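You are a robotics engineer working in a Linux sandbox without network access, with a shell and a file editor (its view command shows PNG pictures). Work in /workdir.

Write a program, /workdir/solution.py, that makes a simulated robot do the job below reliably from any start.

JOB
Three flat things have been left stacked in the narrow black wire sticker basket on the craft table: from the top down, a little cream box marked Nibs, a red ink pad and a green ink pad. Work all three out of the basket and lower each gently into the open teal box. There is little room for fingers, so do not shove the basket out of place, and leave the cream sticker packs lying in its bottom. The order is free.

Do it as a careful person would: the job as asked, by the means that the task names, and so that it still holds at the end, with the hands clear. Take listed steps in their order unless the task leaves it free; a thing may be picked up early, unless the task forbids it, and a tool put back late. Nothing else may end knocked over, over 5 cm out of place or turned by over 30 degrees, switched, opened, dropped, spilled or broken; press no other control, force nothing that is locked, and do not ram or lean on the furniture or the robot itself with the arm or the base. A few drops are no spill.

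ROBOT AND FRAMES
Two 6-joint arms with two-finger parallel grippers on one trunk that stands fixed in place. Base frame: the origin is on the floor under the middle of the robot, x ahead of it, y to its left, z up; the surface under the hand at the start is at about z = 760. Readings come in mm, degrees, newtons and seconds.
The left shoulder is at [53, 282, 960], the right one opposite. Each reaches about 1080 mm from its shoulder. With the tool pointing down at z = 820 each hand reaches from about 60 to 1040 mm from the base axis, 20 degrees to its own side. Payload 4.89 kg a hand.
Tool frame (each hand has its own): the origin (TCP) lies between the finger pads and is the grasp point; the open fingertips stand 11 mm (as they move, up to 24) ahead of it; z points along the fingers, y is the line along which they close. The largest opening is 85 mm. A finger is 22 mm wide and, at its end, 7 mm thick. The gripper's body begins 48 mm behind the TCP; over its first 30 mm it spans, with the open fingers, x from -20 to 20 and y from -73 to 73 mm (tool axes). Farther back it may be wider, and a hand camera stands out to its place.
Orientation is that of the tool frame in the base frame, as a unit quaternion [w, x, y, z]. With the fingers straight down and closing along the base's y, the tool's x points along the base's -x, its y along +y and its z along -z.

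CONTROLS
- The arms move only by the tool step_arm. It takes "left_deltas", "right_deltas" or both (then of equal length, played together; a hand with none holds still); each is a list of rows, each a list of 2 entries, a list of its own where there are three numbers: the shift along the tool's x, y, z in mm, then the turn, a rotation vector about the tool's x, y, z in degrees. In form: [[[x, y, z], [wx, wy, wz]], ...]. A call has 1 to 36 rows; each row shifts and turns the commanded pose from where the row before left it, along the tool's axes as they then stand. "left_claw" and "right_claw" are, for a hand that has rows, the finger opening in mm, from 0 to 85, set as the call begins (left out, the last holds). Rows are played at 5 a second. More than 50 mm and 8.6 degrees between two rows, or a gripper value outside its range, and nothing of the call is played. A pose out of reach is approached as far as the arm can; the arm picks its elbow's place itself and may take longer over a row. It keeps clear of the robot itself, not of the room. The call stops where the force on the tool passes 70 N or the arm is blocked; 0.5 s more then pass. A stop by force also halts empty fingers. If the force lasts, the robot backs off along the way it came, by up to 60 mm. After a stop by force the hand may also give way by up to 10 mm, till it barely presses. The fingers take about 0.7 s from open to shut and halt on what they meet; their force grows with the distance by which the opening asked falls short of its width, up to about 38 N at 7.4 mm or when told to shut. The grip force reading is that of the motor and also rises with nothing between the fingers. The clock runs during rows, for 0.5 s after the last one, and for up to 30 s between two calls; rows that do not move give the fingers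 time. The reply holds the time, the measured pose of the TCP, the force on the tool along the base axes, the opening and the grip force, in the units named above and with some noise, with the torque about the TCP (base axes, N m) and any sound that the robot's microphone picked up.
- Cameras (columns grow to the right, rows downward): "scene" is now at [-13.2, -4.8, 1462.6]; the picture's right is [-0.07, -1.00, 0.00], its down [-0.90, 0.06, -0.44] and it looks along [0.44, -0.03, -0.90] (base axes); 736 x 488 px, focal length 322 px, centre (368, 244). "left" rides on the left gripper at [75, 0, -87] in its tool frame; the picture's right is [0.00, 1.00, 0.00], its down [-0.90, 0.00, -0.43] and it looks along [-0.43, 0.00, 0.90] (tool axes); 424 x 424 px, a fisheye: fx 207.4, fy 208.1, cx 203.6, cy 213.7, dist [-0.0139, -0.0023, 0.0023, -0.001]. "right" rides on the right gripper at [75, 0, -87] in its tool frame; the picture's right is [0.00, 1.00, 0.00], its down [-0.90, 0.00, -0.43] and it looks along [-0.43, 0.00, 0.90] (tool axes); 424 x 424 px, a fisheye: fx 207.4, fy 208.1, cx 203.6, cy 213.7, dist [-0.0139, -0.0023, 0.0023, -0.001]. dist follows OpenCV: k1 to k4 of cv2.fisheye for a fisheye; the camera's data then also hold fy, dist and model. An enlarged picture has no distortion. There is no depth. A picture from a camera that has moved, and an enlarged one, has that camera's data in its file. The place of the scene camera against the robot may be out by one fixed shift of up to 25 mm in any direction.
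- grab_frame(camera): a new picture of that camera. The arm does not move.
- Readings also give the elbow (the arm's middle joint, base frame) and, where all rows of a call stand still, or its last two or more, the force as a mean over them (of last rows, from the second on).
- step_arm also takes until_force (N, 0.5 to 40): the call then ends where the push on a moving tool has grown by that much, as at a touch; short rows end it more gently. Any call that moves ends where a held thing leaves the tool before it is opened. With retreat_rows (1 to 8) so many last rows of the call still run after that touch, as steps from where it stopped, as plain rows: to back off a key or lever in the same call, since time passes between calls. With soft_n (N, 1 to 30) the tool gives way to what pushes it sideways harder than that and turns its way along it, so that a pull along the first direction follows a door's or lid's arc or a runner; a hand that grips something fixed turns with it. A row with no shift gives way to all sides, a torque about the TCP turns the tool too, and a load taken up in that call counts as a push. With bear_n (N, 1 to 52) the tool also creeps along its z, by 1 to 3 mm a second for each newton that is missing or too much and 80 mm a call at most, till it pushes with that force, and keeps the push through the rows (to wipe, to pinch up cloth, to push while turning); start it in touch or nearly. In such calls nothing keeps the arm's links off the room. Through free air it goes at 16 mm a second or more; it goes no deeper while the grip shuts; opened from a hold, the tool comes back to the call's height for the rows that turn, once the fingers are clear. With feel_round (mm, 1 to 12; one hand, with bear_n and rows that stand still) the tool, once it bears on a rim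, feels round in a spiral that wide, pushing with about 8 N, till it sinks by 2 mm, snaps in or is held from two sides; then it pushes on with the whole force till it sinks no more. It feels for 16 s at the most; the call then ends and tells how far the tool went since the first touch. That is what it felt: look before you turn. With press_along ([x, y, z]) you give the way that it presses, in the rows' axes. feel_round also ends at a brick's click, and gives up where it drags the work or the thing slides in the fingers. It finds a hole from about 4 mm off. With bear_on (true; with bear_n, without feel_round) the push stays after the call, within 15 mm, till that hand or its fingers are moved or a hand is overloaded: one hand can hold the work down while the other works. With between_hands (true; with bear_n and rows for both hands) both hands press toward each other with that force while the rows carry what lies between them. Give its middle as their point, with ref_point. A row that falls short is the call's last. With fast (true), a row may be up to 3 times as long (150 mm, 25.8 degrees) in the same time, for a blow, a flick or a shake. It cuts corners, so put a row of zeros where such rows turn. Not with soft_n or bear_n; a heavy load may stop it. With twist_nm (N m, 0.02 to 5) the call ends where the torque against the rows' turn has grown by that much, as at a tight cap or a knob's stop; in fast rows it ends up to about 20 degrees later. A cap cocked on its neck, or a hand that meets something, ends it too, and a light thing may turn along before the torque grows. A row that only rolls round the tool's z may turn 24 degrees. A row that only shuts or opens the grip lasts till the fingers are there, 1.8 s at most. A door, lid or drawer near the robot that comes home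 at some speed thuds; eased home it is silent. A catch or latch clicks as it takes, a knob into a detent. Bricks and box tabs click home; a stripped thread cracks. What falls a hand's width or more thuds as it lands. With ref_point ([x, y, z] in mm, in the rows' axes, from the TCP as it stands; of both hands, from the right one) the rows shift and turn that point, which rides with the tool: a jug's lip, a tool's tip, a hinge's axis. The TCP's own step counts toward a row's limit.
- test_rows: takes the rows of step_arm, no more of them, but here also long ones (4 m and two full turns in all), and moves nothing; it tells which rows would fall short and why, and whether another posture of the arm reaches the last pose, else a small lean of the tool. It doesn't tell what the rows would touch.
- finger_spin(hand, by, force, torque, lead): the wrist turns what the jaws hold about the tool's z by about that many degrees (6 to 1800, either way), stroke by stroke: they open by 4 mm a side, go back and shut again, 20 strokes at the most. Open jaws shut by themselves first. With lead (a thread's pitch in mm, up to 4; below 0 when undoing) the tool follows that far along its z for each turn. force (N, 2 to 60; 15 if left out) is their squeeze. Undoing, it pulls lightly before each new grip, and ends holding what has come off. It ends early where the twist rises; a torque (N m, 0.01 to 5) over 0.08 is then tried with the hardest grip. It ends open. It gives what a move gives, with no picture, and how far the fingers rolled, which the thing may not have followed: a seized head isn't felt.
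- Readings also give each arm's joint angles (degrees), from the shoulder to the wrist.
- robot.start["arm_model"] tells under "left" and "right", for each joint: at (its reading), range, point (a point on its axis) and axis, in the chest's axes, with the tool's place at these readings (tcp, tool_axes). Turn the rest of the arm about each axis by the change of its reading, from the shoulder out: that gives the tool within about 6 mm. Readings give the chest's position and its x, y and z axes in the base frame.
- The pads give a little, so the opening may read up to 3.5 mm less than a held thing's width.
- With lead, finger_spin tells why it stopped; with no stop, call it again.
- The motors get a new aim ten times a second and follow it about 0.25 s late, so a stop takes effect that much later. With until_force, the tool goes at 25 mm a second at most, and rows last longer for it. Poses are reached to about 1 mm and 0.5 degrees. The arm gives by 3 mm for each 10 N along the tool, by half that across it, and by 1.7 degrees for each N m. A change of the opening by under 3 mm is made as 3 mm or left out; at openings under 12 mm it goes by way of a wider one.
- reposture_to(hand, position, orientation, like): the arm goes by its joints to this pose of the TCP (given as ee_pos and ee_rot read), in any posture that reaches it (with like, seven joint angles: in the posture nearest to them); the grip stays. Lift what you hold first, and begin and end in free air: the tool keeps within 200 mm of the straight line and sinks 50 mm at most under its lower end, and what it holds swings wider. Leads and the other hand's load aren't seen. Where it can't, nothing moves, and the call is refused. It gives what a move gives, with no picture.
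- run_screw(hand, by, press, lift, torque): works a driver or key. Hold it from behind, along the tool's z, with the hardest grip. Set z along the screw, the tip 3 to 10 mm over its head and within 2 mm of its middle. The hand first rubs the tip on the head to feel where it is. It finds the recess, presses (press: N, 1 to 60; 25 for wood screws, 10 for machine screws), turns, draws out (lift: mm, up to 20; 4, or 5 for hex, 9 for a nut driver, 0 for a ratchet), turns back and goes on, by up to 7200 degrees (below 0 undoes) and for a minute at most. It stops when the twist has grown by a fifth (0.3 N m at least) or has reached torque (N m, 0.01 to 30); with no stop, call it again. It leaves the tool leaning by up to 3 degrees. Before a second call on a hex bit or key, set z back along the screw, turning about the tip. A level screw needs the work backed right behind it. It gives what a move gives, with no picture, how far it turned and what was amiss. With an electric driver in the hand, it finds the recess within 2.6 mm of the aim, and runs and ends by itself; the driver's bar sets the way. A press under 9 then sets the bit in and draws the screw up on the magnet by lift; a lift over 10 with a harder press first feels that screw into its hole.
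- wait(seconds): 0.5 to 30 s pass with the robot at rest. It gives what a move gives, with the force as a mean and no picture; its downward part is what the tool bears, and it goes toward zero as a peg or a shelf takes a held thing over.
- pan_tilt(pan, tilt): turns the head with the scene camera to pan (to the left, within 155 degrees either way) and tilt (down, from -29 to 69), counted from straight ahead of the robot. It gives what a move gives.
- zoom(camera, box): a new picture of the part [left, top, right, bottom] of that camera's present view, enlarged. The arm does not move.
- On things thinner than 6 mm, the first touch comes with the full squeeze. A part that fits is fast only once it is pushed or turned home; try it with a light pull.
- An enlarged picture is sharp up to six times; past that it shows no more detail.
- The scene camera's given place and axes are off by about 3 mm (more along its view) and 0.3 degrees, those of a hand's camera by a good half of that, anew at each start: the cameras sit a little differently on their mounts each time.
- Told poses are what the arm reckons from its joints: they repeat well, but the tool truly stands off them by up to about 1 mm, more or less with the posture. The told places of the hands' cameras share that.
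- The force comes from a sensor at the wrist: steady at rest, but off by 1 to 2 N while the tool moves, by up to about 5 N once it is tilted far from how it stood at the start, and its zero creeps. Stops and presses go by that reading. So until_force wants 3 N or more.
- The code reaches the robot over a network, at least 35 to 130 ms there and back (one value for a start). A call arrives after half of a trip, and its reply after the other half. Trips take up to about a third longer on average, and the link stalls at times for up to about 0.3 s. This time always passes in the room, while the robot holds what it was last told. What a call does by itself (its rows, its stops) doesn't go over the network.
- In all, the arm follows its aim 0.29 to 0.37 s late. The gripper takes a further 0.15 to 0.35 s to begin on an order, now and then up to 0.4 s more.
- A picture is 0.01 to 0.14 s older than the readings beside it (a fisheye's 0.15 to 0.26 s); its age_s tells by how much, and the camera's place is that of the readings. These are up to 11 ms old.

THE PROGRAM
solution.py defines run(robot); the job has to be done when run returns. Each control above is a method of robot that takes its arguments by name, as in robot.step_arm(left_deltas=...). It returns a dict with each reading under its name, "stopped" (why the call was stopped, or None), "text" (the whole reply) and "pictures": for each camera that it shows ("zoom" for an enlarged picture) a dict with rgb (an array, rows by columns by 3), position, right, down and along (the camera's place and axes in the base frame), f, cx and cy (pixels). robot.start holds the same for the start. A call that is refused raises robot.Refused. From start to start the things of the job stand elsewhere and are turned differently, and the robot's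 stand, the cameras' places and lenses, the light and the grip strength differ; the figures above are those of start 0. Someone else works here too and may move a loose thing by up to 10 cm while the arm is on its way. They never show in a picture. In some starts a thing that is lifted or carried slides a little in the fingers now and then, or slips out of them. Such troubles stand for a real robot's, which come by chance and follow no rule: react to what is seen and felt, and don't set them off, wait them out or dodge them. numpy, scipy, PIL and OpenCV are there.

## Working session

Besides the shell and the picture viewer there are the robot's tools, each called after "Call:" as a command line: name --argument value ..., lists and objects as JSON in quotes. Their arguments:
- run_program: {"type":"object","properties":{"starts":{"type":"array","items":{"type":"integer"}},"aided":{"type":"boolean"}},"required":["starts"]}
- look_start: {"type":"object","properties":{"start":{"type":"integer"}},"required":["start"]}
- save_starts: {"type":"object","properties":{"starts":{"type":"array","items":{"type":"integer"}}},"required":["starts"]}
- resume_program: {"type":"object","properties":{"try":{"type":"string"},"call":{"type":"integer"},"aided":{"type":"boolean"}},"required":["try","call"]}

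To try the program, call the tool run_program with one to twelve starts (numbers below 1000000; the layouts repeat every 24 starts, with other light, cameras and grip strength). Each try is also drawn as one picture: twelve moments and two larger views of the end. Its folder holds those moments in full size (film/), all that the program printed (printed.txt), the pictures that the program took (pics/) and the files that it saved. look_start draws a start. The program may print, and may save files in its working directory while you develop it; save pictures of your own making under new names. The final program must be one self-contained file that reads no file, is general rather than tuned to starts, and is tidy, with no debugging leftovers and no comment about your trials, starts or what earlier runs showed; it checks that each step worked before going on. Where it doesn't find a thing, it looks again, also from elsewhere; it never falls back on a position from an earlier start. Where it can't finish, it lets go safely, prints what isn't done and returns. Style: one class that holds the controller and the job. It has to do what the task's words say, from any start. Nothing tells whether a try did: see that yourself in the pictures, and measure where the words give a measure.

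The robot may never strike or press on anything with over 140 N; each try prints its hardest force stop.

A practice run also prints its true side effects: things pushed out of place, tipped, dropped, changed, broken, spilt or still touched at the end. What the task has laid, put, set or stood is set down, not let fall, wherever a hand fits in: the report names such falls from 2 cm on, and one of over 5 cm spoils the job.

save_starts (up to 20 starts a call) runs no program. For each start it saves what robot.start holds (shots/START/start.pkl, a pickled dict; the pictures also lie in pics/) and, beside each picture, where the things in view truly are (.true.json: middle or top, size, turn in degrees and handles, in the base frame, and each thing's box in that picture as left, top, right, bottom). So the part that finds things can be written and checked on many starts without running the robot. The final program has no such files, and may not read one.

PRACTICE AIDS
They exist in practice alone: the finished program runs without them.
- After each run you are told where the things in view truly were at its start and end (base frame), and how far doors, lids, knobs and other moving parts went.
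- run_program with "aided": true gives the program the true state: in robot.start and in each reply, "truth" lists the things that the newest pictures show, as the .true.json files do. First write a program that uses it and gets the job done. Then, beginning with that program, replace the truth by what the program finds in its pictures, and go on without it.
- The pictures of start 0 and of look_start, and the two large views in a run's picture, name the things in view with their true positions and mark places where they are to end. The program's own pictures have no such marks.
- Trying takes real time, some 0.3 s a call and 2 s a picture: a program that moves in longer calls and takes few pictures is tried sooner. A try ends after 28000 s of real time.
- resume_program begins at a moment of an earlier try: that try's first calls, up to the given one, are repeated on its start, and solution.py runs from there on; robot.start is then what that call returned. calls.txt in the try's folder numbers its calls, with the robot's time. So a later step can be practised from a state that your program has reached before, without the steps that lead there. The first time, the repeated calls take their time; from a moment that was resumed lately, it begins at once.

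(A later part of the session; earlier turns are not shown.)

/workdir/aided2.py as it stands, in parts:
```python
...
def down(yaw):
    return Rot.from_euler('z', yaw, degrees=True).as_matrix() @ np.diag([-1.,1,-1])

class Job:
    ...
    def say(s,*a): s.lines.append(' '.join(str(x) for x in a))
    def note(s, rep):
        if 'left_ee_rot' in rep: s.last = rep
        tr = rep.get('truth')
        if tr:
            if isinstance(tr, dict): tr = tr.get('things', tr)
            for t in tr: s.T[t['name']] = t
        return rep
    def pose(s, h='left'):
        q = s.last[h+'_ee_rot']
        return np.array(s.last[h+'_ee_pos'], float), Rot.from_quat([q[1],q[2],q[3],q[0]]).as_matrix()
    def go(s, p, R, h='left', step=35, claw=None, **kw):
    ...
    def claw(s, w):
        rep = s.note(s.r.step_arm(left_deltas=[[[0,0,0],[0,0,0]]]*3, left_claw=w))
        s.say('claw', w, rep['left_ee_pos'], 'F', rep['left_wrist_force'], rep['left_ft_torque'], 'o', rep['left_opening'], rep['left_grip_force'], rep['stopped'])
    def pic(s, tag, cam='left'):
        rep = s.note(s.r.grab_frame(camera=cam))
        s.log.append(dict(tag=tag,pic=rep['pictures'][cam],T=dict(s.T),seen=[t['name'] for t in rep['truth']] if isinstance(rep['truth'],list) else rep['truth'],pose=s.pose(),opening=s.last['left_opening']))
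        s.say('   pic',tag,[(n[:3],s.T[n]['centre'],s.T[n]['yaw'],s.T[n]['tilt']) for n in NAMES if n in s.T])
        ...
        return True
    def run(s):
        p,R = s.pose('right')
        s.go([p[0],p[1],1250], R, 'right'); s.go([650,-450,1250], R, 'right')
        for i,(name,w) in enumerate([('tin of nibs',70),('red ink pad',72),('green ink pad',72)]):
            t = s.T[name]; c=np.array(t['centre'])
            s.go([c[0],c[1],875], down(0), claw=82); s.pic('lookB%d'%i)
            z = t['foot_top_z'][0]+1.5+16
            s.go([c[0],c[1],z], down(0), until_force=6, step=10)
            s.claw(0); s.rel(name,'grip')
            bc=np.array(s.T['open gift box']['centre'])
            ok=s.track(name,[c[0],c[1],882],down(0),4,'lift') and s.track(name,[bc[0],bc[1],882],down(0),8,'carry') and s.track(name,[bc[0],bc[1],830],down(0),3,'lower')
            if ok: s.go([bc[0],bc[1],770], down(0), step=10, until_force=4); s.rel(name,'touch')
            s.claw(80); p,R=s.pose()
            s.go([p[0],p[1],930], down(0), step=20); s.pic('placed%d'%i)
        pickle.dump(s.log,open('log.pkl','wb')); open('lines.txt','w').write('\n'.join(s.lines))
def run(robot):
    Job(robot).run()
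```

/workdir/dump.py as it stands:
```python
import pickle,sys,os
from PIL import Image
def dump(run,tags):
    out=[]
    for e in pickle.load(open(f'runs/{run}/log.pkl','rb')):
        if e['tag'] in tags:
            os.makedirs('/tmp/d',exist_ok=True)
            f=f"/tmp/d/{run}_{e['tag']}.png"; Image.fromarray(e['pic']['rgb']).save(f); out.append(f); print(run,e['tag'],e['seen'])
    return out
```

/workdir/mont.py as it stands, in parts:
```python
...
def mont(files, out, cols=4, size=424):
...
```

Call:
run_program --starts '[2]' --aided true

```text
start 2: the program ran to its end; ended at 469 s after 245 calls; force stops 0; side effects: sticker basket was pushed out of place; gift box open was pushed out of place; corner rounder was pushed out of place; green pad was dropped, not set down; green ink pad was let fall 9 cm into its place; picture: runs/007_start2/film.png
truly, at the start (base frame, mm): tin of nibs middle [370.0, 180.0, 830.0], turned 90.0 degrees; open gift box middle [459.0, -132.0, 800.0], turned 170.0 degrees; red ink pad middle [370.0, 180.0, 814.0], turned -180.0 degrees; green ink pad middle [370.0, 180.0, 799.0], turned -180.0 degrees; thick notebook middle [655.0, 15.0, 877.0], turned 100.0 degrees; corner rounder lever middle [404.0, -354.0, 1082.0], turned to -0.0 degrees (shut 0.0, open 82.0); corner rounder ram middle [422.0, -400.0, 987.0], slid to -0.0 (shut 0.0, open 70.0); sage notebook middle [620.0, 179.0, 864.0], turned 128.0 degrees; sage notebook middle [600.0, 164.0, 864.0], turned 128.0 degrees; sage notebook middle [610.0, 171.0, 864.0], turned 128.0 degrees; corner rounder die middle [423.0, -400.0, 872.0], slid to -0.0 (shut 0.0, open 34.0); box of push pins middle [510.0, 210.0, 787.0], turned 95.0 degrees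; wire easel middle [610.0, 172.0, 825.0], turned 128.0 degrees; corner rounder middle [419.0, -400.0, 869.0], turned 90.0 degrees; wire basket middle [375.0, 175.0, 795.0], turned 90.0 degrees; sticker pack middle [375.0, 175.0, 785.0], turned 90.0 degrees
truly, at the end (base frame, mm): tin of nibs middle [497.0, -92.0, 799.0], turned 87.0 degrees; open gift box middle [503.0, -310.0, 800.0], turned 170.0 degrees; red ink pad middle [515.0, -316.0, 771.0], turned 168.0 degrees; green ink pad middle [507.0, -265.0, 781.0], turned 171.0 degrees; corner rounder die middle [416.0, -493.0, 872.0], slid to -0.0 (shut 0.0, open 34.0); corner rounder ram middle [416.0, -493.0, 987.0], slid to 0.0 (shut 0.0, open 70.0); corner rounder lever middle [404.0, -445.0, 1082.0], turned to -0.0 degrees (shut 0.0, open 82.0); sticker pack middle [488.0, -150.0, 785.0], turned 90.0 degrees; corner rounder middle [413.0, -492.0, 869.0], turned 82.0 degrees; sticker pack middle [485.0, -148.0, 771.0], turned 90.0 degrees; wire basket middle [475.0, -136.0, 795.0], turned 90.0 degrees; wooden gift tag middle [620.0, -480.0, 762.0], turned 90.0 degrees; memo pad middle [750.0, -340.0, 764.0], turned 86.0 degrees; wooden gift tag middle [620.0, -550.0, 762.0], turned 86.0 degrees; eyelet setter lever middle [398.0, -600.0, 1068.0], turned to -0.0 degrees (shut 0.0, open 82.0); memo pad middle [760.0, -450.0, 764.0], turned 89.0 degrees
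truly, parts that move: corner rounder lever turns from 0 (shut) to 82 (open) degrees: -0 at the start, -0 to -0 on the way, -0 at the end; corner rounder ram slides from 0 (shut) to 70 (open) mm: -0 at the start, -0 to -0 on the way, 0 at the end; corner rounder die slides from 0 (shut) to 34 (open) mm: -0 at the start, -0 to -0 on the way, -0 at the end; eyelet setter lever turns from 0 (shut) to 82 (open) degrees: -0 at the start, -0 to -0 on the way, -0 at the end; eyelet setter ram slides from 0 (shut) to 70 (open) mm: -0 at the start, -0 to -0 on the way, -0 at the end; eyelet setter die slides from 0 (shut) to 34 (open) mm: -0 at the start, -0 to -0 on the way, -0 at the end
```

```bash
cd /workdir; grep 'TOUCH\|PROF' runs/007_start2/lines.txt
```

```text
TOUCH o 85.3 step 3 z 771.0 771.0 dF 0.2 -0.1 dt 2.7
TOUCH o 80.5 step 3 z 772.8 772.8 dF 0.7 0.6 dt 2.5
TOUCH o 76.4 step 3 z 774.3 774.3 dF 1.4 0.9 dt 2.4
TOUCH o 72.4 step 3 z 775.7 775.7 dF 1.4 0.7 dt 2.3
TOUCH o 60.5 step 3 z 778.8 778.8 dF 1.3 1.1 dt 2.2
TOUCH o 50.5 step 3 z 781.0 781.1 dF 1.5 0.9 dt 2.0
TOUCH o 40.5 step 3 z 782.7 782.7 dF 0.6 0.1 dt 1.9
TOUCH o 20.5 step 3 z 784.4 784.4 dF 0.6 0.8 dt 1.8
TOUCH o 0.0 step 3 z 784.1 784.1 dF 0.6 -0.1 dt 1.8
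TOUCH o 40.0 step 1 z 782.7 782.7 dF 0.4 0.6 dt 3.5
TOUCH o 40.0 step 2 z 782.7 782.7 dF 1.0 0.7 dt 2.3
TOUCH o 40.0 step 5 z 782.5 782.5 dF 1.8 1.2 dt 1.5
TOUCH o 40.0 step 3 z 860.2 860.2 dF 1.6 0.8 dt 1.8
PROF tin of nibs 1 861.2 0.0 4.5
PROF tin of nibs 2 850.9 15.9 0.2
PROF tin of nibs 3 851.2 16.7 0.3
PROF tin of nibs 4 853.2 16.5 9.5
PROF tin of nibs 5 845.2 20.8 2.0
PROF tin of nibs 6 848.2 20.8 0.9
PROF tin of nibs 8 846.6 20.8 1.8
PROF tin of nibs 11 843.4 21.3 2.4
PROF tin of nibs 13 842.1 21.3 2.3
PROF tin of nibs 14 841.0 21.6 3.7
PROF tin of nibs 15 840.1 21.6 3.4
PROF tin of nibs 16 839.3 21.6 4.6
PROF tin of nibs 17 838.3 21.6 4.1
PROF tin of nibs 18 837.2 21.9 4.1
PROF tin of nibs 19 835.2 22.7 5.0
PROF tin of nibs 20 832.5 23.2 5.7
TOUCH o 40.5 step 3 z 844.1 844.2 dF 0.9 0.6 dt 1.7
PROF red ink pad 1 848.0 0.0 3.7
PROF red ink pad 2 846.9 0.0 0.6
PROF red ink pad 3 846.7 0.0 0.9
PROF red ink pad 4 845.4 0.0 6.4
PROF red ink pad 5 845.1 0.0 8.0
PROF red ink pad 6 845.3 0.0 8.4
PROF red ink pad 8 845.2 0.0 8.3
PROF red ink pad 11 845.1 0.0 6.8
PROF red ink pad 13 845.3 0.0 7.5
PROF red ink pad 14 845.2 0.0 7.7
PROF red ink pad 15 845.2 0.0 7.2
PROF red ink pad 16 845.3 0.0 6.8
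PROF red ink pad 17 845.8 0.0 1.2
PROF red ink pad 18 845.6 0.0 3.1
PROF red ink pad 19 845.5 0.0 3.7
PROF red ink pad 20 833.1 69.1 8.0
TOUCH o 40.5 step 3 z 829.3 829.3 dF 1.1 0.6 dt 1.8
PROF green ink pad 1 830.3 0.0 9.0
PROF green ink pad 2 830.5 0.0 6.0
PROF green ink pad 3 830.4 0.0 5.5
PROF green ink pad 4 830.2 0.0 9.5
PROF green ink pad 5 830.5 0.0 4.7
PROF green ink pad 6 830.5 0.0 6.6
PROF green ink pad 8 820.7 62.1 11.2
PROF green ink pad 11 821.0 62.1 7.7
PROF green ink pad 13 821.5 62.1 4.2
PROF green ink pad 14 821.4 61.6 5.6
```

```bash
cd /workdir; grep -B4 -A3 'PROF tin of nibs 2 ' runs/007_start2/lines.txt | cut -c1-220; python3 - <<'EOF'
s=open('aided2.py').read()
i=s.index('    def run(s):')
s=s[:i]+'''    def run(s):
        p,R = s.pose('right')
        s.go([p[0],p[1],1250], R, 'right'); s.go([650,-450,1250], R, 'right')
        for i,(name,w,top) in enumerate([('tin of nibs',70,837.5),('red ink pad',72,821.4),('green ink pad',72,806.6)]):
            t = s.T[name]; c=np.array(t['centre'])
            s.go([c[0],c[1],885], down(0), claw=82)
            for d in [(3,5,8,12,15,17,19),(2,3,4,5,6,8,12,15,17,18),(3,5,8,12,14)][i]:
                s.go([c[0],c[1],top-d+15.8], down(0), until_force=5, step=5)
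                s.claw(64); s.say('PROF',name,d,round(top+15.8-s.last['left_ee_pos'][2],1),s.last['left_opening'],s.last['left_grip_force'],s.last['left_wrist_force'][2])
                s.go([c[0],c[1],s.pose()[0][2]+1], down(0)); s.claw(82)
                if s.last['left_opening']<80: s.go([c[0],c[1],885], down(0), claw=82); s.claw(82)
            s.go([c[0],c[1],top-14+15.8], down(0)); s.claw(0); s.go([c[0],c[1],885], down(0))
            bc=np.array(s.T['open gift box']['centre'])
            s.go([bc[0],bc[1],885],down(-10)); s.go([bc[0],bc[1],770], down(-10), step=10, until_force=4)
            s.claw(80); s.go([bc[0],bc[1],930], down(-10), step=20); s.pic('placed%d'%i)
            if i==0:
                for k,b in enumerate([[150,100,260,210]]): s.r.zoom(camera='left',box=b)
        pickle.dump(s.log,open('log.pkl','wb')); open('lines.txt','w').write('\\n'.join(s.lines))
def run(robot):
    Job(robot).run()
'''
open('solution.py','w').write(s)
EOF
```

```text
PROF tin of nibs 1 861.2 0.0 4.5
claw 82 [371.3, 179.0, 861.2] F [0.0, 1.0, 0.1] [-0.13, -0.01, 0.0] o 82.4 0.1 None
go left [370. 180. 852.] -> [370.3, 179.9, 850.8] F [0.0, 0.6, 0.7] o 82.4  t 118.3 []
claw 0 [370.6, 179.6, 850.9] F [0.1, 1.1, 0.2] [-0.14, 0.01, 0.01] o 15.9 37.4 None
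PROF tin of nibs 2 850.9 15.9 0.2
claw 82 [370.6, 179.4, 851.0] F [0.1, 0.9, 0.3] [-0.12, 0.02, 0.01] o 82.1 0.0 None
go left [370. 180. 851.] -> [369.6, 180.3, 851.0] F [-0.1, 0.5, 0.5] o 82.1  t 123.9 []
claw 0 [369.6, 180.3, 851.2] F [-0.1, 0.5, 0.3] [-0.04, 0.0, 0.0] o 16.7 37.8 None
```

Call:
run_program --starts '[2]' --aided true

```text
start 2: the program ran to its end; ended at 189 s after 118 calls; force stops 0; side effects: none; picture: runs/008_start2/film.png
truly, at the start (base frame, mm): tin of nibs middle [370.0, 180.0, 830.0], turned 90.0 degrees; open gift box middle [459.0, -132.0, 800.0], turned 170.0 degrees; red ink pad middle [370.0, 180.0, 814.0], turned -180.0 degrees; green ink pad middle [370.0, 180.0, 799.0], turned -180.0 degrees; thick notebook middle [655.0, 15.0, 877.0], turned 100.0 degrees; corner rounder lever middle [404.0, -354.0, 1082.0], turned to -0.0 degrees (shut 0.0, open 82.0); corner rounder ram middle [422.0, -400.0, 987.0], slid to -0.0 (shut 0.0, open 70.0); sage notebook middle [620.0, 179.0, 864.0], turned 128.0 degrees; sage notebook middle [600.0, 164.0, 864.0], turned 128.0 degrees; sage notebook middle [610.0, 171.0, 864.0], turned 128.0 degrees; corner rounder die middle [423.0, -400.0, 872.0], slid to -0.0 (shut 0.0, open 34.0); box of push pins middle [510.0, 210.0, 787.0], turned 95.0 degrees; wire easel middle [610.0, 172.0, 825.0], turned 128.0 degrees; corner rounder middle [419.0, -400.0, 869.0], turned 90.0 degrees; wire basket middle [375.0, 175.0, 795.0], turned 90.0 degrees; sticker pack middle [375.0, 175.0, 785.0], turned 90.0 degrees
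truly, at the end (base frame, mm): tin of nibs middle [462.0, -132.0, 772.0], turned 80.0 degrees; open gift box middle [459.0, -132.0, 800.0], turned 170.0 degrees; red ink pad middle [456.0, -131.0, 802.0], turned 171.0 degrees; green ink pad middle [457.0, -131.0, 787.0], turned 171.0 degrees; thick notebook middle [655.0, 15.0, 877.0], turned 100.0 degrees; corner rounder lever middle [404.0, -354.0, 1082.0], turned to -0.0 degrees (shut 0.0, open 82.0); corner rounder ram middle [422.0, -400.0, 987.0], slid to -0.0 (shut 0.0, open 70.0); corner rounder die middle [423.0, -400.0, 872.0], slid to -0.0 (shut 0.0, open 34.0); corner rounder middle [419.0, -400.0, 869.0], turned 90.0 degrees; sage notebook middle [600.0, 164.0, 864.0], turned 128.0 degrees; eyelet setter lever middle [395.0, -584.0, 1068.0], turned to -0.0 degrees (shut 0.0, open 82.0); sage notebook middle [610.0, 171.0, 864.0], turned 128.0 degrees; sticker pack middle [374.0, 174.0, 785.0], turned 90.0 degrees; wire basket middle [375.0, 175.0, 795.0], turned 90.0 degrees; sticker pack middle [374.0, 173.0, 771.0], turned 88.0 degrees; sage notebook middle [620.0, 179.0, 864.0], turned 128.0 degrees
truly, parts that move: corner rounder lever turns from 0 (shut) to 82 (open) degrees: -0 at the start, -0 to -0 on the way, -0 at the end; corner rounder ram slides from 0 (shut) to 70 (open) mm: -0 at the start, -0 to -0 on the way, -0 at the end; corner rounder die slides from 0 (shut) to 34 (open) mm: -0 at the start, -0 to -0 on the way, -0 at the end; eyelet setter lever turns from 0 (shut) to 82 (open) degrees: -0 at the start, -0 to -0 on the way, -0 at the end; eyelet setter ram slides from 0 (shut) to 70 (open) mm: -0 at the start, -0 to -0 on the way, -0 at the end
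```

```bash
cd /workdir; grep 'TOUCH\|PROF' runs/008_start2/lines.txt; ls runs/008_start2/pics | grep zoom.png
```

```text
PROF tin of nibs 3 3.0 69.9 29.1 1.6
PROF tin of nibs 5 4.2 69.9 28.9 2.9
PROF tin of nibs 8 8.1 69.9 28.7 1.2
PROF tin of nibs 12 11.9 69.9 29.4 0.8
PROF tin of nibs 15 14.8 69.9 29.6 0.9
PROF tin of nibs 17 16.6 69.9 29.3 0.7
PROF tin of nibs 19 18.9 69.9 29.3 0.7
PROF red ink pad 2 1.2 64.0 0.5 1.5
PROF red ink pad 3 1.9 64.0 0.7 3.0
PROF red ink pad 4 2.2 64.5 1.4 6.3
PROF red ink pad 5 2.2 64.5 2.3 5.7
PROF red ink pad 6 3.0 65.9 7.8 4.4
PROF red ink pad 8 7.9 72.1 36.8 0.5
PROF red ink pad 12 11.3 72.1 37.3 3.2
PROF red ink pad 15 13.9 72.1 37.5 0.4
PROF red ink pad 17 16.2 72.1 37.5 1.1
PROF red ink pad 18 17.7 72.1 36.7 0.8
PROF green ink pad 3 2.8 72.1 37.1 1.0
PROF green ink pad 5 4.6 72.1 37.6 3.4
PROF green ink pad 8 7.7 72.1 36.5 0.6
PROF green ink pad 12 11.4 72.1 37.8 0.5
PROF green ink pad 14 13.9 72.1 36.9 0.5
050_zoom.png
```

```bash
cd /workdir; sed -n '/PROF red ink pad 3 /,/PROF red ink pad 8 /p' runs/008_start2/lines.txt | cut -c1-150;  sed -n '/PROF red ink pad 18 /,/placed1/p' runs/008_start2/lines.txt | cut -c1-200
```

```text
PROF red ink pad 3 1.9 64.0 0.7 3.0
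go left [370.  180.  836.3] -> [370.2, 180.0, 835.8] F [-0.5, 1.0, 1.4] o 64.0  t 75.6 []
claw 82 [370.3, 180.0, 835.8] F [-0.1, 1.1, 0.1] [-0.15, -0.01, 0.0] o 82.1 0.0 None
go left [370.  180.  833.2] -> [370.1, 179.8, 832.8] F [0.6, 0.8, 0.5] o 82.1  t 78.2 []
claw 64 [370.4, 179.9, 835.0] F [-0.3, 0.9, 6.3] [-0.12, 0.04, -0.01] o 64.5 1.4 None
PROF red ink pad 4 2.2 64.5 1.4 6.3
go left [370. 180. 836.] -> [370.1, 179.8, 835.4] F [0.7, 1.2, 3.1] o 64.0  t 80.7 []
claw 82 [369.9, 180.2, 833.4] F [0.2, 0.8, 0.3] [-0.1, 0.05, 0.01] o 82.1 0.1 None
go left [370.  180.  832.2] -> [369.8, 180.1, 832.3] F [-0.1, 0.6, 0.5] o 82.1  t 83.2 []
claw 64 [370.3, 179.7, 835.0] F [-0.1, 0.7, 5.7] [-0.08, 0.08, 0.0] o 64.5 2.3 None
PROF red ink pad 5 2.2 64.5 2.3 5.7
go left [370. 180. 836.] -> [370.0, 180.5, 835.4] F [0.9, -0.3, 3.5] o 64.0  t 86.6 []
claw 82 [368.9, 180.3, 833.1] F [0.4, 0.4, 0.6] [-0.04, 0.06, 0.0] o 82.1 0.0 None
go left [370.  180.  831.2] -> [370.1, 180.3, 832.1] F [0.4, 0.2, 0.2] o 82.1  t 89.3 []
claw 64 [371.1, 179.9, 834.2] F [-0.1, -0.2, 4.4] [0.01, 0.06, 0.0] o 65.9 7.8 stopped in row 3 (left hand): the held thing left the tool; the command
PROF red ink pad 6 3.0 65.9 7.8 4.4
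go left [370.  180.  835.2] -> [370.4, 179.9, 834.7] F [0.5, 0.0, 1.8] o 65.9  t 93.9 []
claw 82 [369.7, 180.3, 834.1] F [0.2, 1.1, 0.5] [-0.13, 0.03, 0.01] o 82.9 0.2 None
go left [370.  180.  829.2] -> [369.5, 180.0, 829.3] F [0.5, 0.6, 0.3] o 82.9  t 96.5 []
claw 64 [369.5, 180.0, 829.3] F [0.3, 0.7, 0.5] [-0.09, 0.05, 0.01] o 72.1 36.8 None
PROF red ink pad 8 7.9 72.1 36.8 0.5
PROF red ink pad 18 17.7 72.1 36.7 0.8
go left [370.  180.  820.5] -> [370.0, 180.1, 820.1] F [0.2, 0.4, 0.6] o 72.1  t 122.8 []
claw 82 [370.0, 180.1, 820.1] F [0.2, 0.3, 0.8] [-0.02, 0.03, 0.01] o 82.1 0.0 None
go left [370.  180.  823.2] -> [369.6, 180.0, 823.9] F [0.1, 0.5, 0.5] o 82.1  t 125.3 []
claw 0 [369.6, 179.9, 824.1] F [0.4, 0.5, 2.7] [-0.06, 0.03, -0.01] o 72.4 37.9 None
go left [370. 180. 885.] -> [370.4, 179.8, 884.7] F [0.1, 0.3, -0.1] o 59.7 stopped in row 2 (left hand): the held thing left the tool; the comman t 128.3 []
go left [ 459. -132.  885.] -> [458.7, -132.2, 885.8] F [0.0, 0.5, 0.3] o 0.0  t 131.0 []
go left [ 459. -132.  770.] -> [458.9, -132.0, 804.1] F [0.7, 0.3, 1.1] o 0.0 stopped in row 10 (left hand): the force on the tool changed by as muc t 135.2 []
claw 80 [458.9, -132.0, 804.1] F [0.4, 0.4, 0.6] [-0.06, 0.07, 0.01] o 79.9 0.0 None
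go left [ 459. -132.  930.] -> [458.6, -132.0, 929.9] F [0.5, 0.3, 0.2] o 79.9  t 139.5 []
   pic placed1 [('tin', [462.0, -132.0, 772.0], 80.0, 0), ('red', [369.0, 177.0, 814.0], 179.0, 0), ('gre', [370.0, 180.0, 799.0], 180.0, 0), ('ope', [459.0, -132.0, 800.0], 170.0, 0), ('wir', [375.0,
```

View /workdir/runs/008_start2/pics/050_zoom.png

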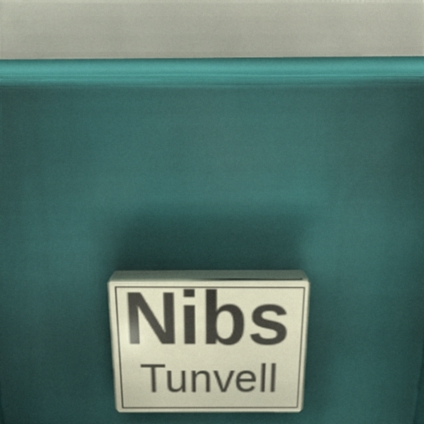

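```bash
cd /workdir; cat > cam.py <<'EOF'
import numpy as np, cv2, pickle, glob
def project(p, X):
    X=np.asarray(X,float); d=X-p['position']
    x,y,z=d@p['right'],d@p['down'],d@p['along']
    if p.get('model')=='fisheye':
        r=np.hypot(x,y)+1e-9; t=np.arctan2(r,z); k=p['dist']
        t=t*(1+k[0]*t**2+k[1]*t**4+k[2]*t**6+k[3]*t**8)
        return np.stack([p['cx']+p['f']*t*x/r,p['cy']+p['fy']*t*y/r],-1)
    return np.stack([p['cx']+p['f']*x/z,p['cy']+p['f']*y/z],-1)
def logs(pat='runs/004_*'):
    for r in sorted(glob.glob(pat)):
        for e in pickle.load(open(r+'/log.pkl','rb')): yield r.split('/')[-1],e
EOF
python3 - <<'EOF'
from cam import *
def samp(p,X):
    uv=project(p,X).astype(np.float32).reshape(-1,1,2)
    return cv2.remap(p['rgb'],uv[...,0],uv[...,1],cv2.INTER_LINEAR).reshape(-1,3).astype(float)
def patch(c,z,a,b): 
    g=np.mgrid[-a:a:9j,-b:b:9j].reshape(2,-1).T; return np.c_[g+c[:2],np.full(len(g),z)]
def hs(c,w=None):
    c=np.median(c,0); 
    if w is not None: c=c/w*200
    h=cv2.cvtColor((c/255).astype(np.float32).reshape(1,1,3),cv2.COLOR_RGB2HSV)[0,0]; return f"{h[0]:3.0f} {h[1]:.2f} {h[2]:.2f}"
D={}
for r,e in logs(): D.setdefault(r,{})[e['tag']]=e
for r,d in D.items():
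    e=d['lookA0']; c=np.array(e['T']['tin of nibs']['centre']); 
    tab=samp(e['pic'],patch(c+[0,-85,0],760,20,5)); w=np.median(tab,0)
    tin=samp(e['pic'],patch(c,838,20,30)); tin=tin[tin.sum(1)>np.median(tin.sum(1))]
    red=samp(d['lookA1']['pic'],patch(c,822,40,28)); gr=samp(d['lookA2']['pic'],patch(c,807,40,28))
    b=np.array(e['T']['open gift box']['centre']); teal=samp(d['survey']['pic'],patch(b,800,40,40))
    print(r[4:].ljust(8),w.astype(int),'tin',hs(tin,w),'| red',hs(red),hs(red,w),'| gr',hs(gr),hs(gr,w),'| teal',hs(teal),hs(teal,w))
EOF
python3 -c "
from dump import *; from mont import mont
import io,contextlib
with contextlib.redirect_stdout(io.StringIO()):
    f=sum([dump(f'004_start{s}',[t]) for s,t in [(1,'survey'),(2,'survey'),(4,'lookA0'),(5,'lookA0'),(6,'lookB0'),(7,'lookB0'),(8,'over2'),(9,'over0'),(10,'placed2'),(11,'placed1'),(24,'lookA2'),(5,'placed2')]],[])
mont(f,'m.png',4,424)"
```

```text
start1   [163 168 172] tin  32 0.06 0.88 | red 355 0.49 0.51 357 0.50 0.62 | gr 149 0.33 0.35 143 0.31 0.41 | teal 190 0.52 0.48 188 0.49 0.56
start10  [176 178 169] tin  40 0.05 1.00 | red   2 0.51 0.56 359 0.50 0.64 | gr 131 0.31 0.42 138 0.30 0.47 | teal 178 0.47 0.43 184 0.48 0.50
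start11  [189 189 185] tin  37 0.05 0.91 | red 359 0.50 0.58 358 0.50 0.61 | gr 137 0.31 0.40 141 0.31 0.42 | teal 185 0.49 0.39 187 0.51 0.42
start2   [205 206 187] tin  43 0.03 0.79 | red   4 0.55 0.48 359 0.52 0.47 | gr 124 0.32 0.34 137 0.32 0.33 | teal 175 0.46 0.42 187 0.49 0.43
start24  [122 122 114] tin  34 0.03 1.23 | red   1 0.50 0.47 357 0.50 0.77 | gr 134 0.31 0.33 144 0.31 0.54 | teal 183 0.46 0.37 190 0.50 0.65
start3   [182 181 169] tin  51 0.02 1.10 | red   2 0.52 0.58 358 0.50 0.64 | gr 129 0.29 0.44 141 0.29 0.48 | teal 177 0.44 0.39 186 0.47 0.45
start4   [220 215 204] tin  53 0.06 0.86 | red   2 0.54 0.60 359 0.51 0.54 | gr 128 0.31 0.37 138 0.32 0.35 | teal 177 0.44 0.40 184 0.47 0.39
start5   [182 192 188] tin  37 0.05 0.93 | red 359 0.47 0.51 358 0.50 0.56 | gr 142 0.35 0.43 141 0.31 0.45 | teal 183 0.53 0.41 186 0.51 0.43
start6   [209 216 219] tin  51 0.03 0.80 | red 356 0.50 0.47 357 0.51 0.45 | gr 148 0.36 0.39 144 0.34 0.36 | teal 188 0.52 0.44 187 0.50 0.40
start7   [193 188 178] tin  37 0.06 0.90 | red   1 0.54 0.60 358 0.52 0.62 | gr 127 0.28 0.38 139 0.29 0.41 | teal 180 0.42 0.42 187 0.47 0.47
start8   [145 141 131] tin  32 0.05 1.20 | red   3 0.53 0.48 359 0.49 0.66 | gr 125 0.28 0.35 140 0.30 0.50 | teal 177 0.44 0.37 186 0.48 0.55
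start9   [219 214 202] tin  44 0.04 0.80 | red   1 0.53 0.51 358 0.52 0.47 | gr 130 0.29 0.39 142 0.31 0.36 | teal 179 0.43 0.48 186 0.47 0.47
```

View /workdir/m.png

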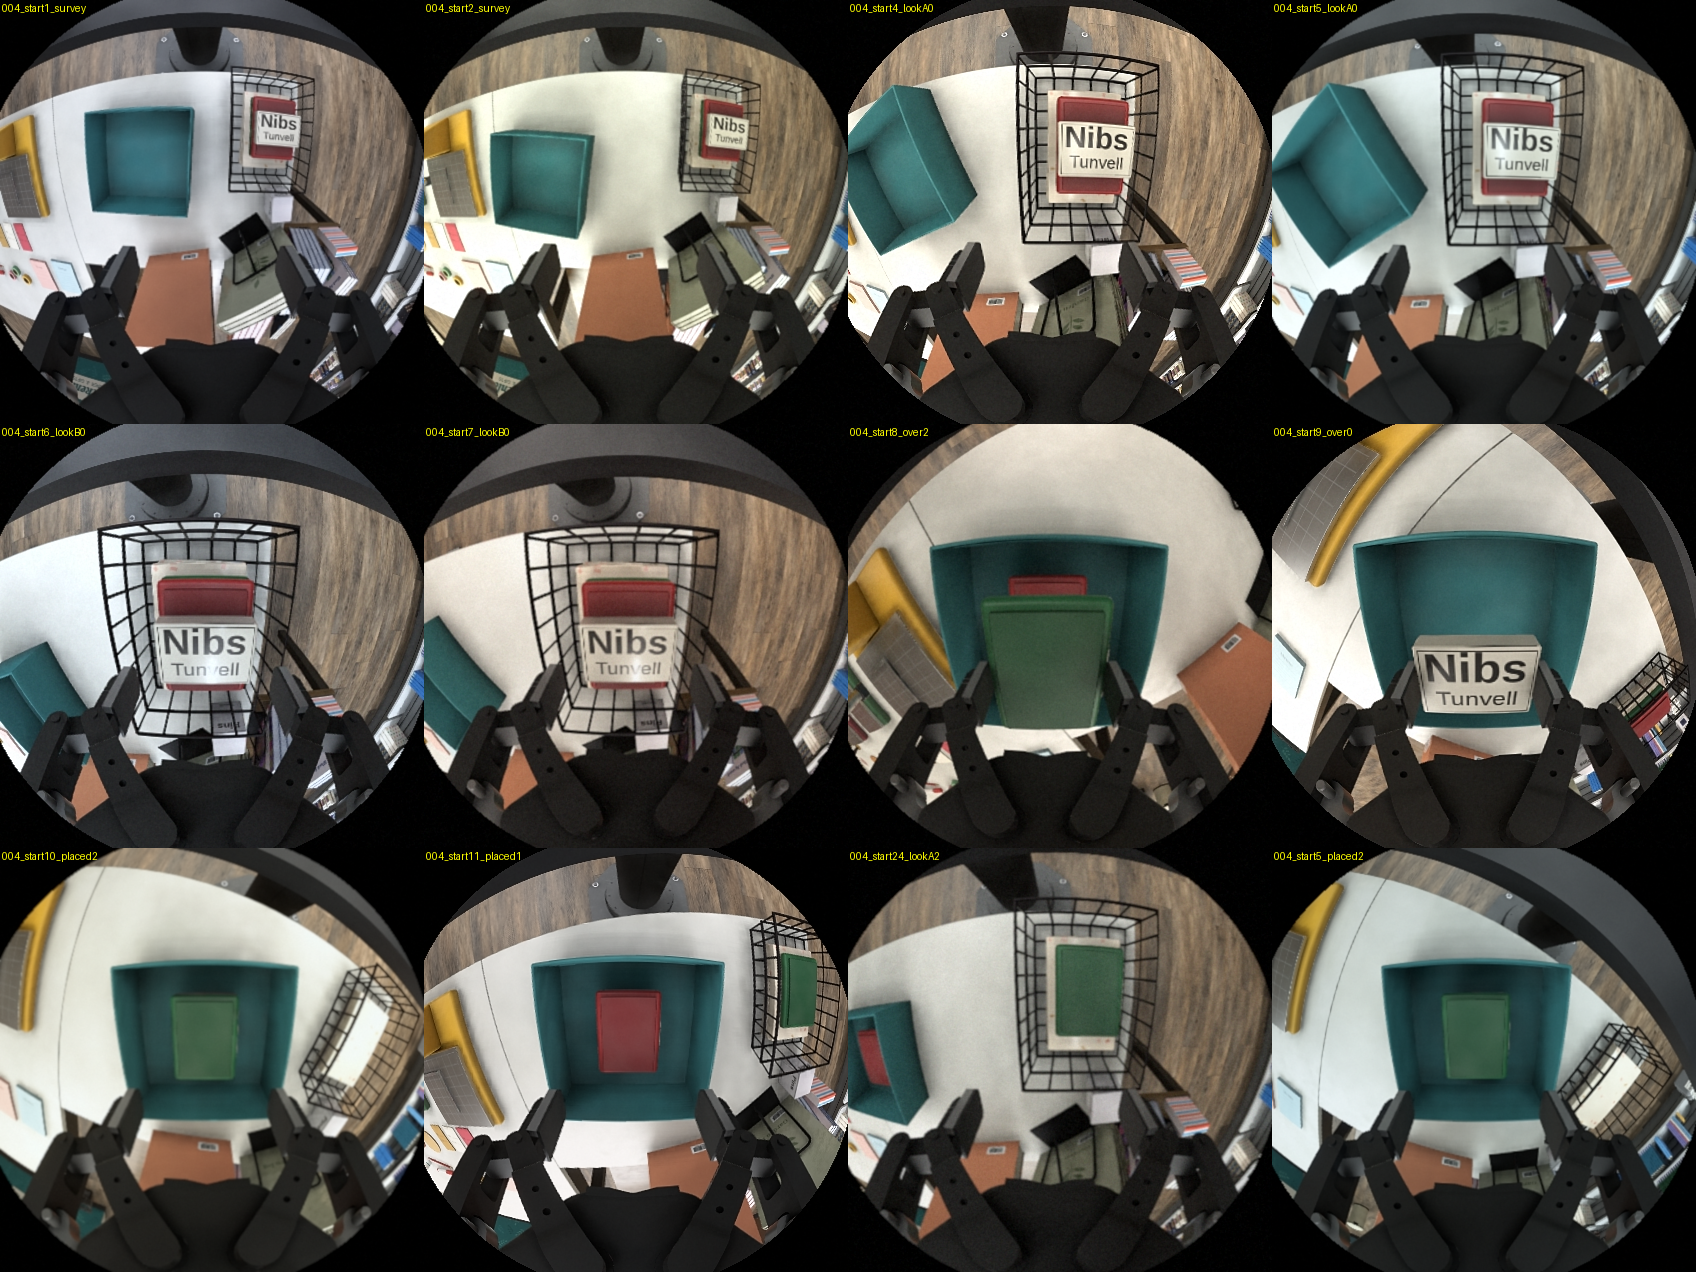

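```bash
cd /workdir; python3 - <<'EOF'
s=open('aided2.py').read()
i=s.index('    def run(s):')
s=s[:i]+'''    def run(s):
        p,R = s.pose('right'); rng=np.random.default_rng(int(abs(p[0]*10)))
        s.go([p[0],p[1],1250], R, 'right'); s.go([650,-450,1250], R, 'right')
        c=np.array(s.T['tin of nibs']['centre']); bc=np.array(s.T['open gift box']['centre']); yaw=(s.T['open gift box']['yaw']+45)%90-45
        for i,(name,w,top) in enumerate([('tin of nibs',70,837.5),('red ink pad',72,821.4),('green ink pad',72,806.6)]):
            s.go([c[0],c[1],885], down(0), claw=82)
            s.go([c[0],c[1],top-14.5+15.8], down(0), until_force=5, step=10); s.claw(0); s.go([c[0],c[1],875], down(0))
            d=np.linalg.norm((bc-c)[:2]); f=rng.uniform(65,d-75)/d if i else rng.uniform(68,90)/d
            q=c+(bc-c)*f
            s.go([q[0],q[1],875],down(yaw*f)); s.note(s.r.step_arm(left_deltas=[[[0,-8,0],[0,0,0]]]*3, left_claw=w+4))
            s.go([q[0]+50,q[1]+30,960], down(0), claw=85); s.pic('dropA%d'%i)
            s.go([q[0]+30,q[1]-40,960], down(0), claw=85); s.pic('dropB%d'%i)
        pickle.dump(s.log,open('log.pkl','wb')); open('lines.txt','w').write('\\n'.join(s.lines))
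def run(robot):
    Job(robot).run()
'''
open('solution.py','w').write(s)
EOF
```

```text
(no output)
```

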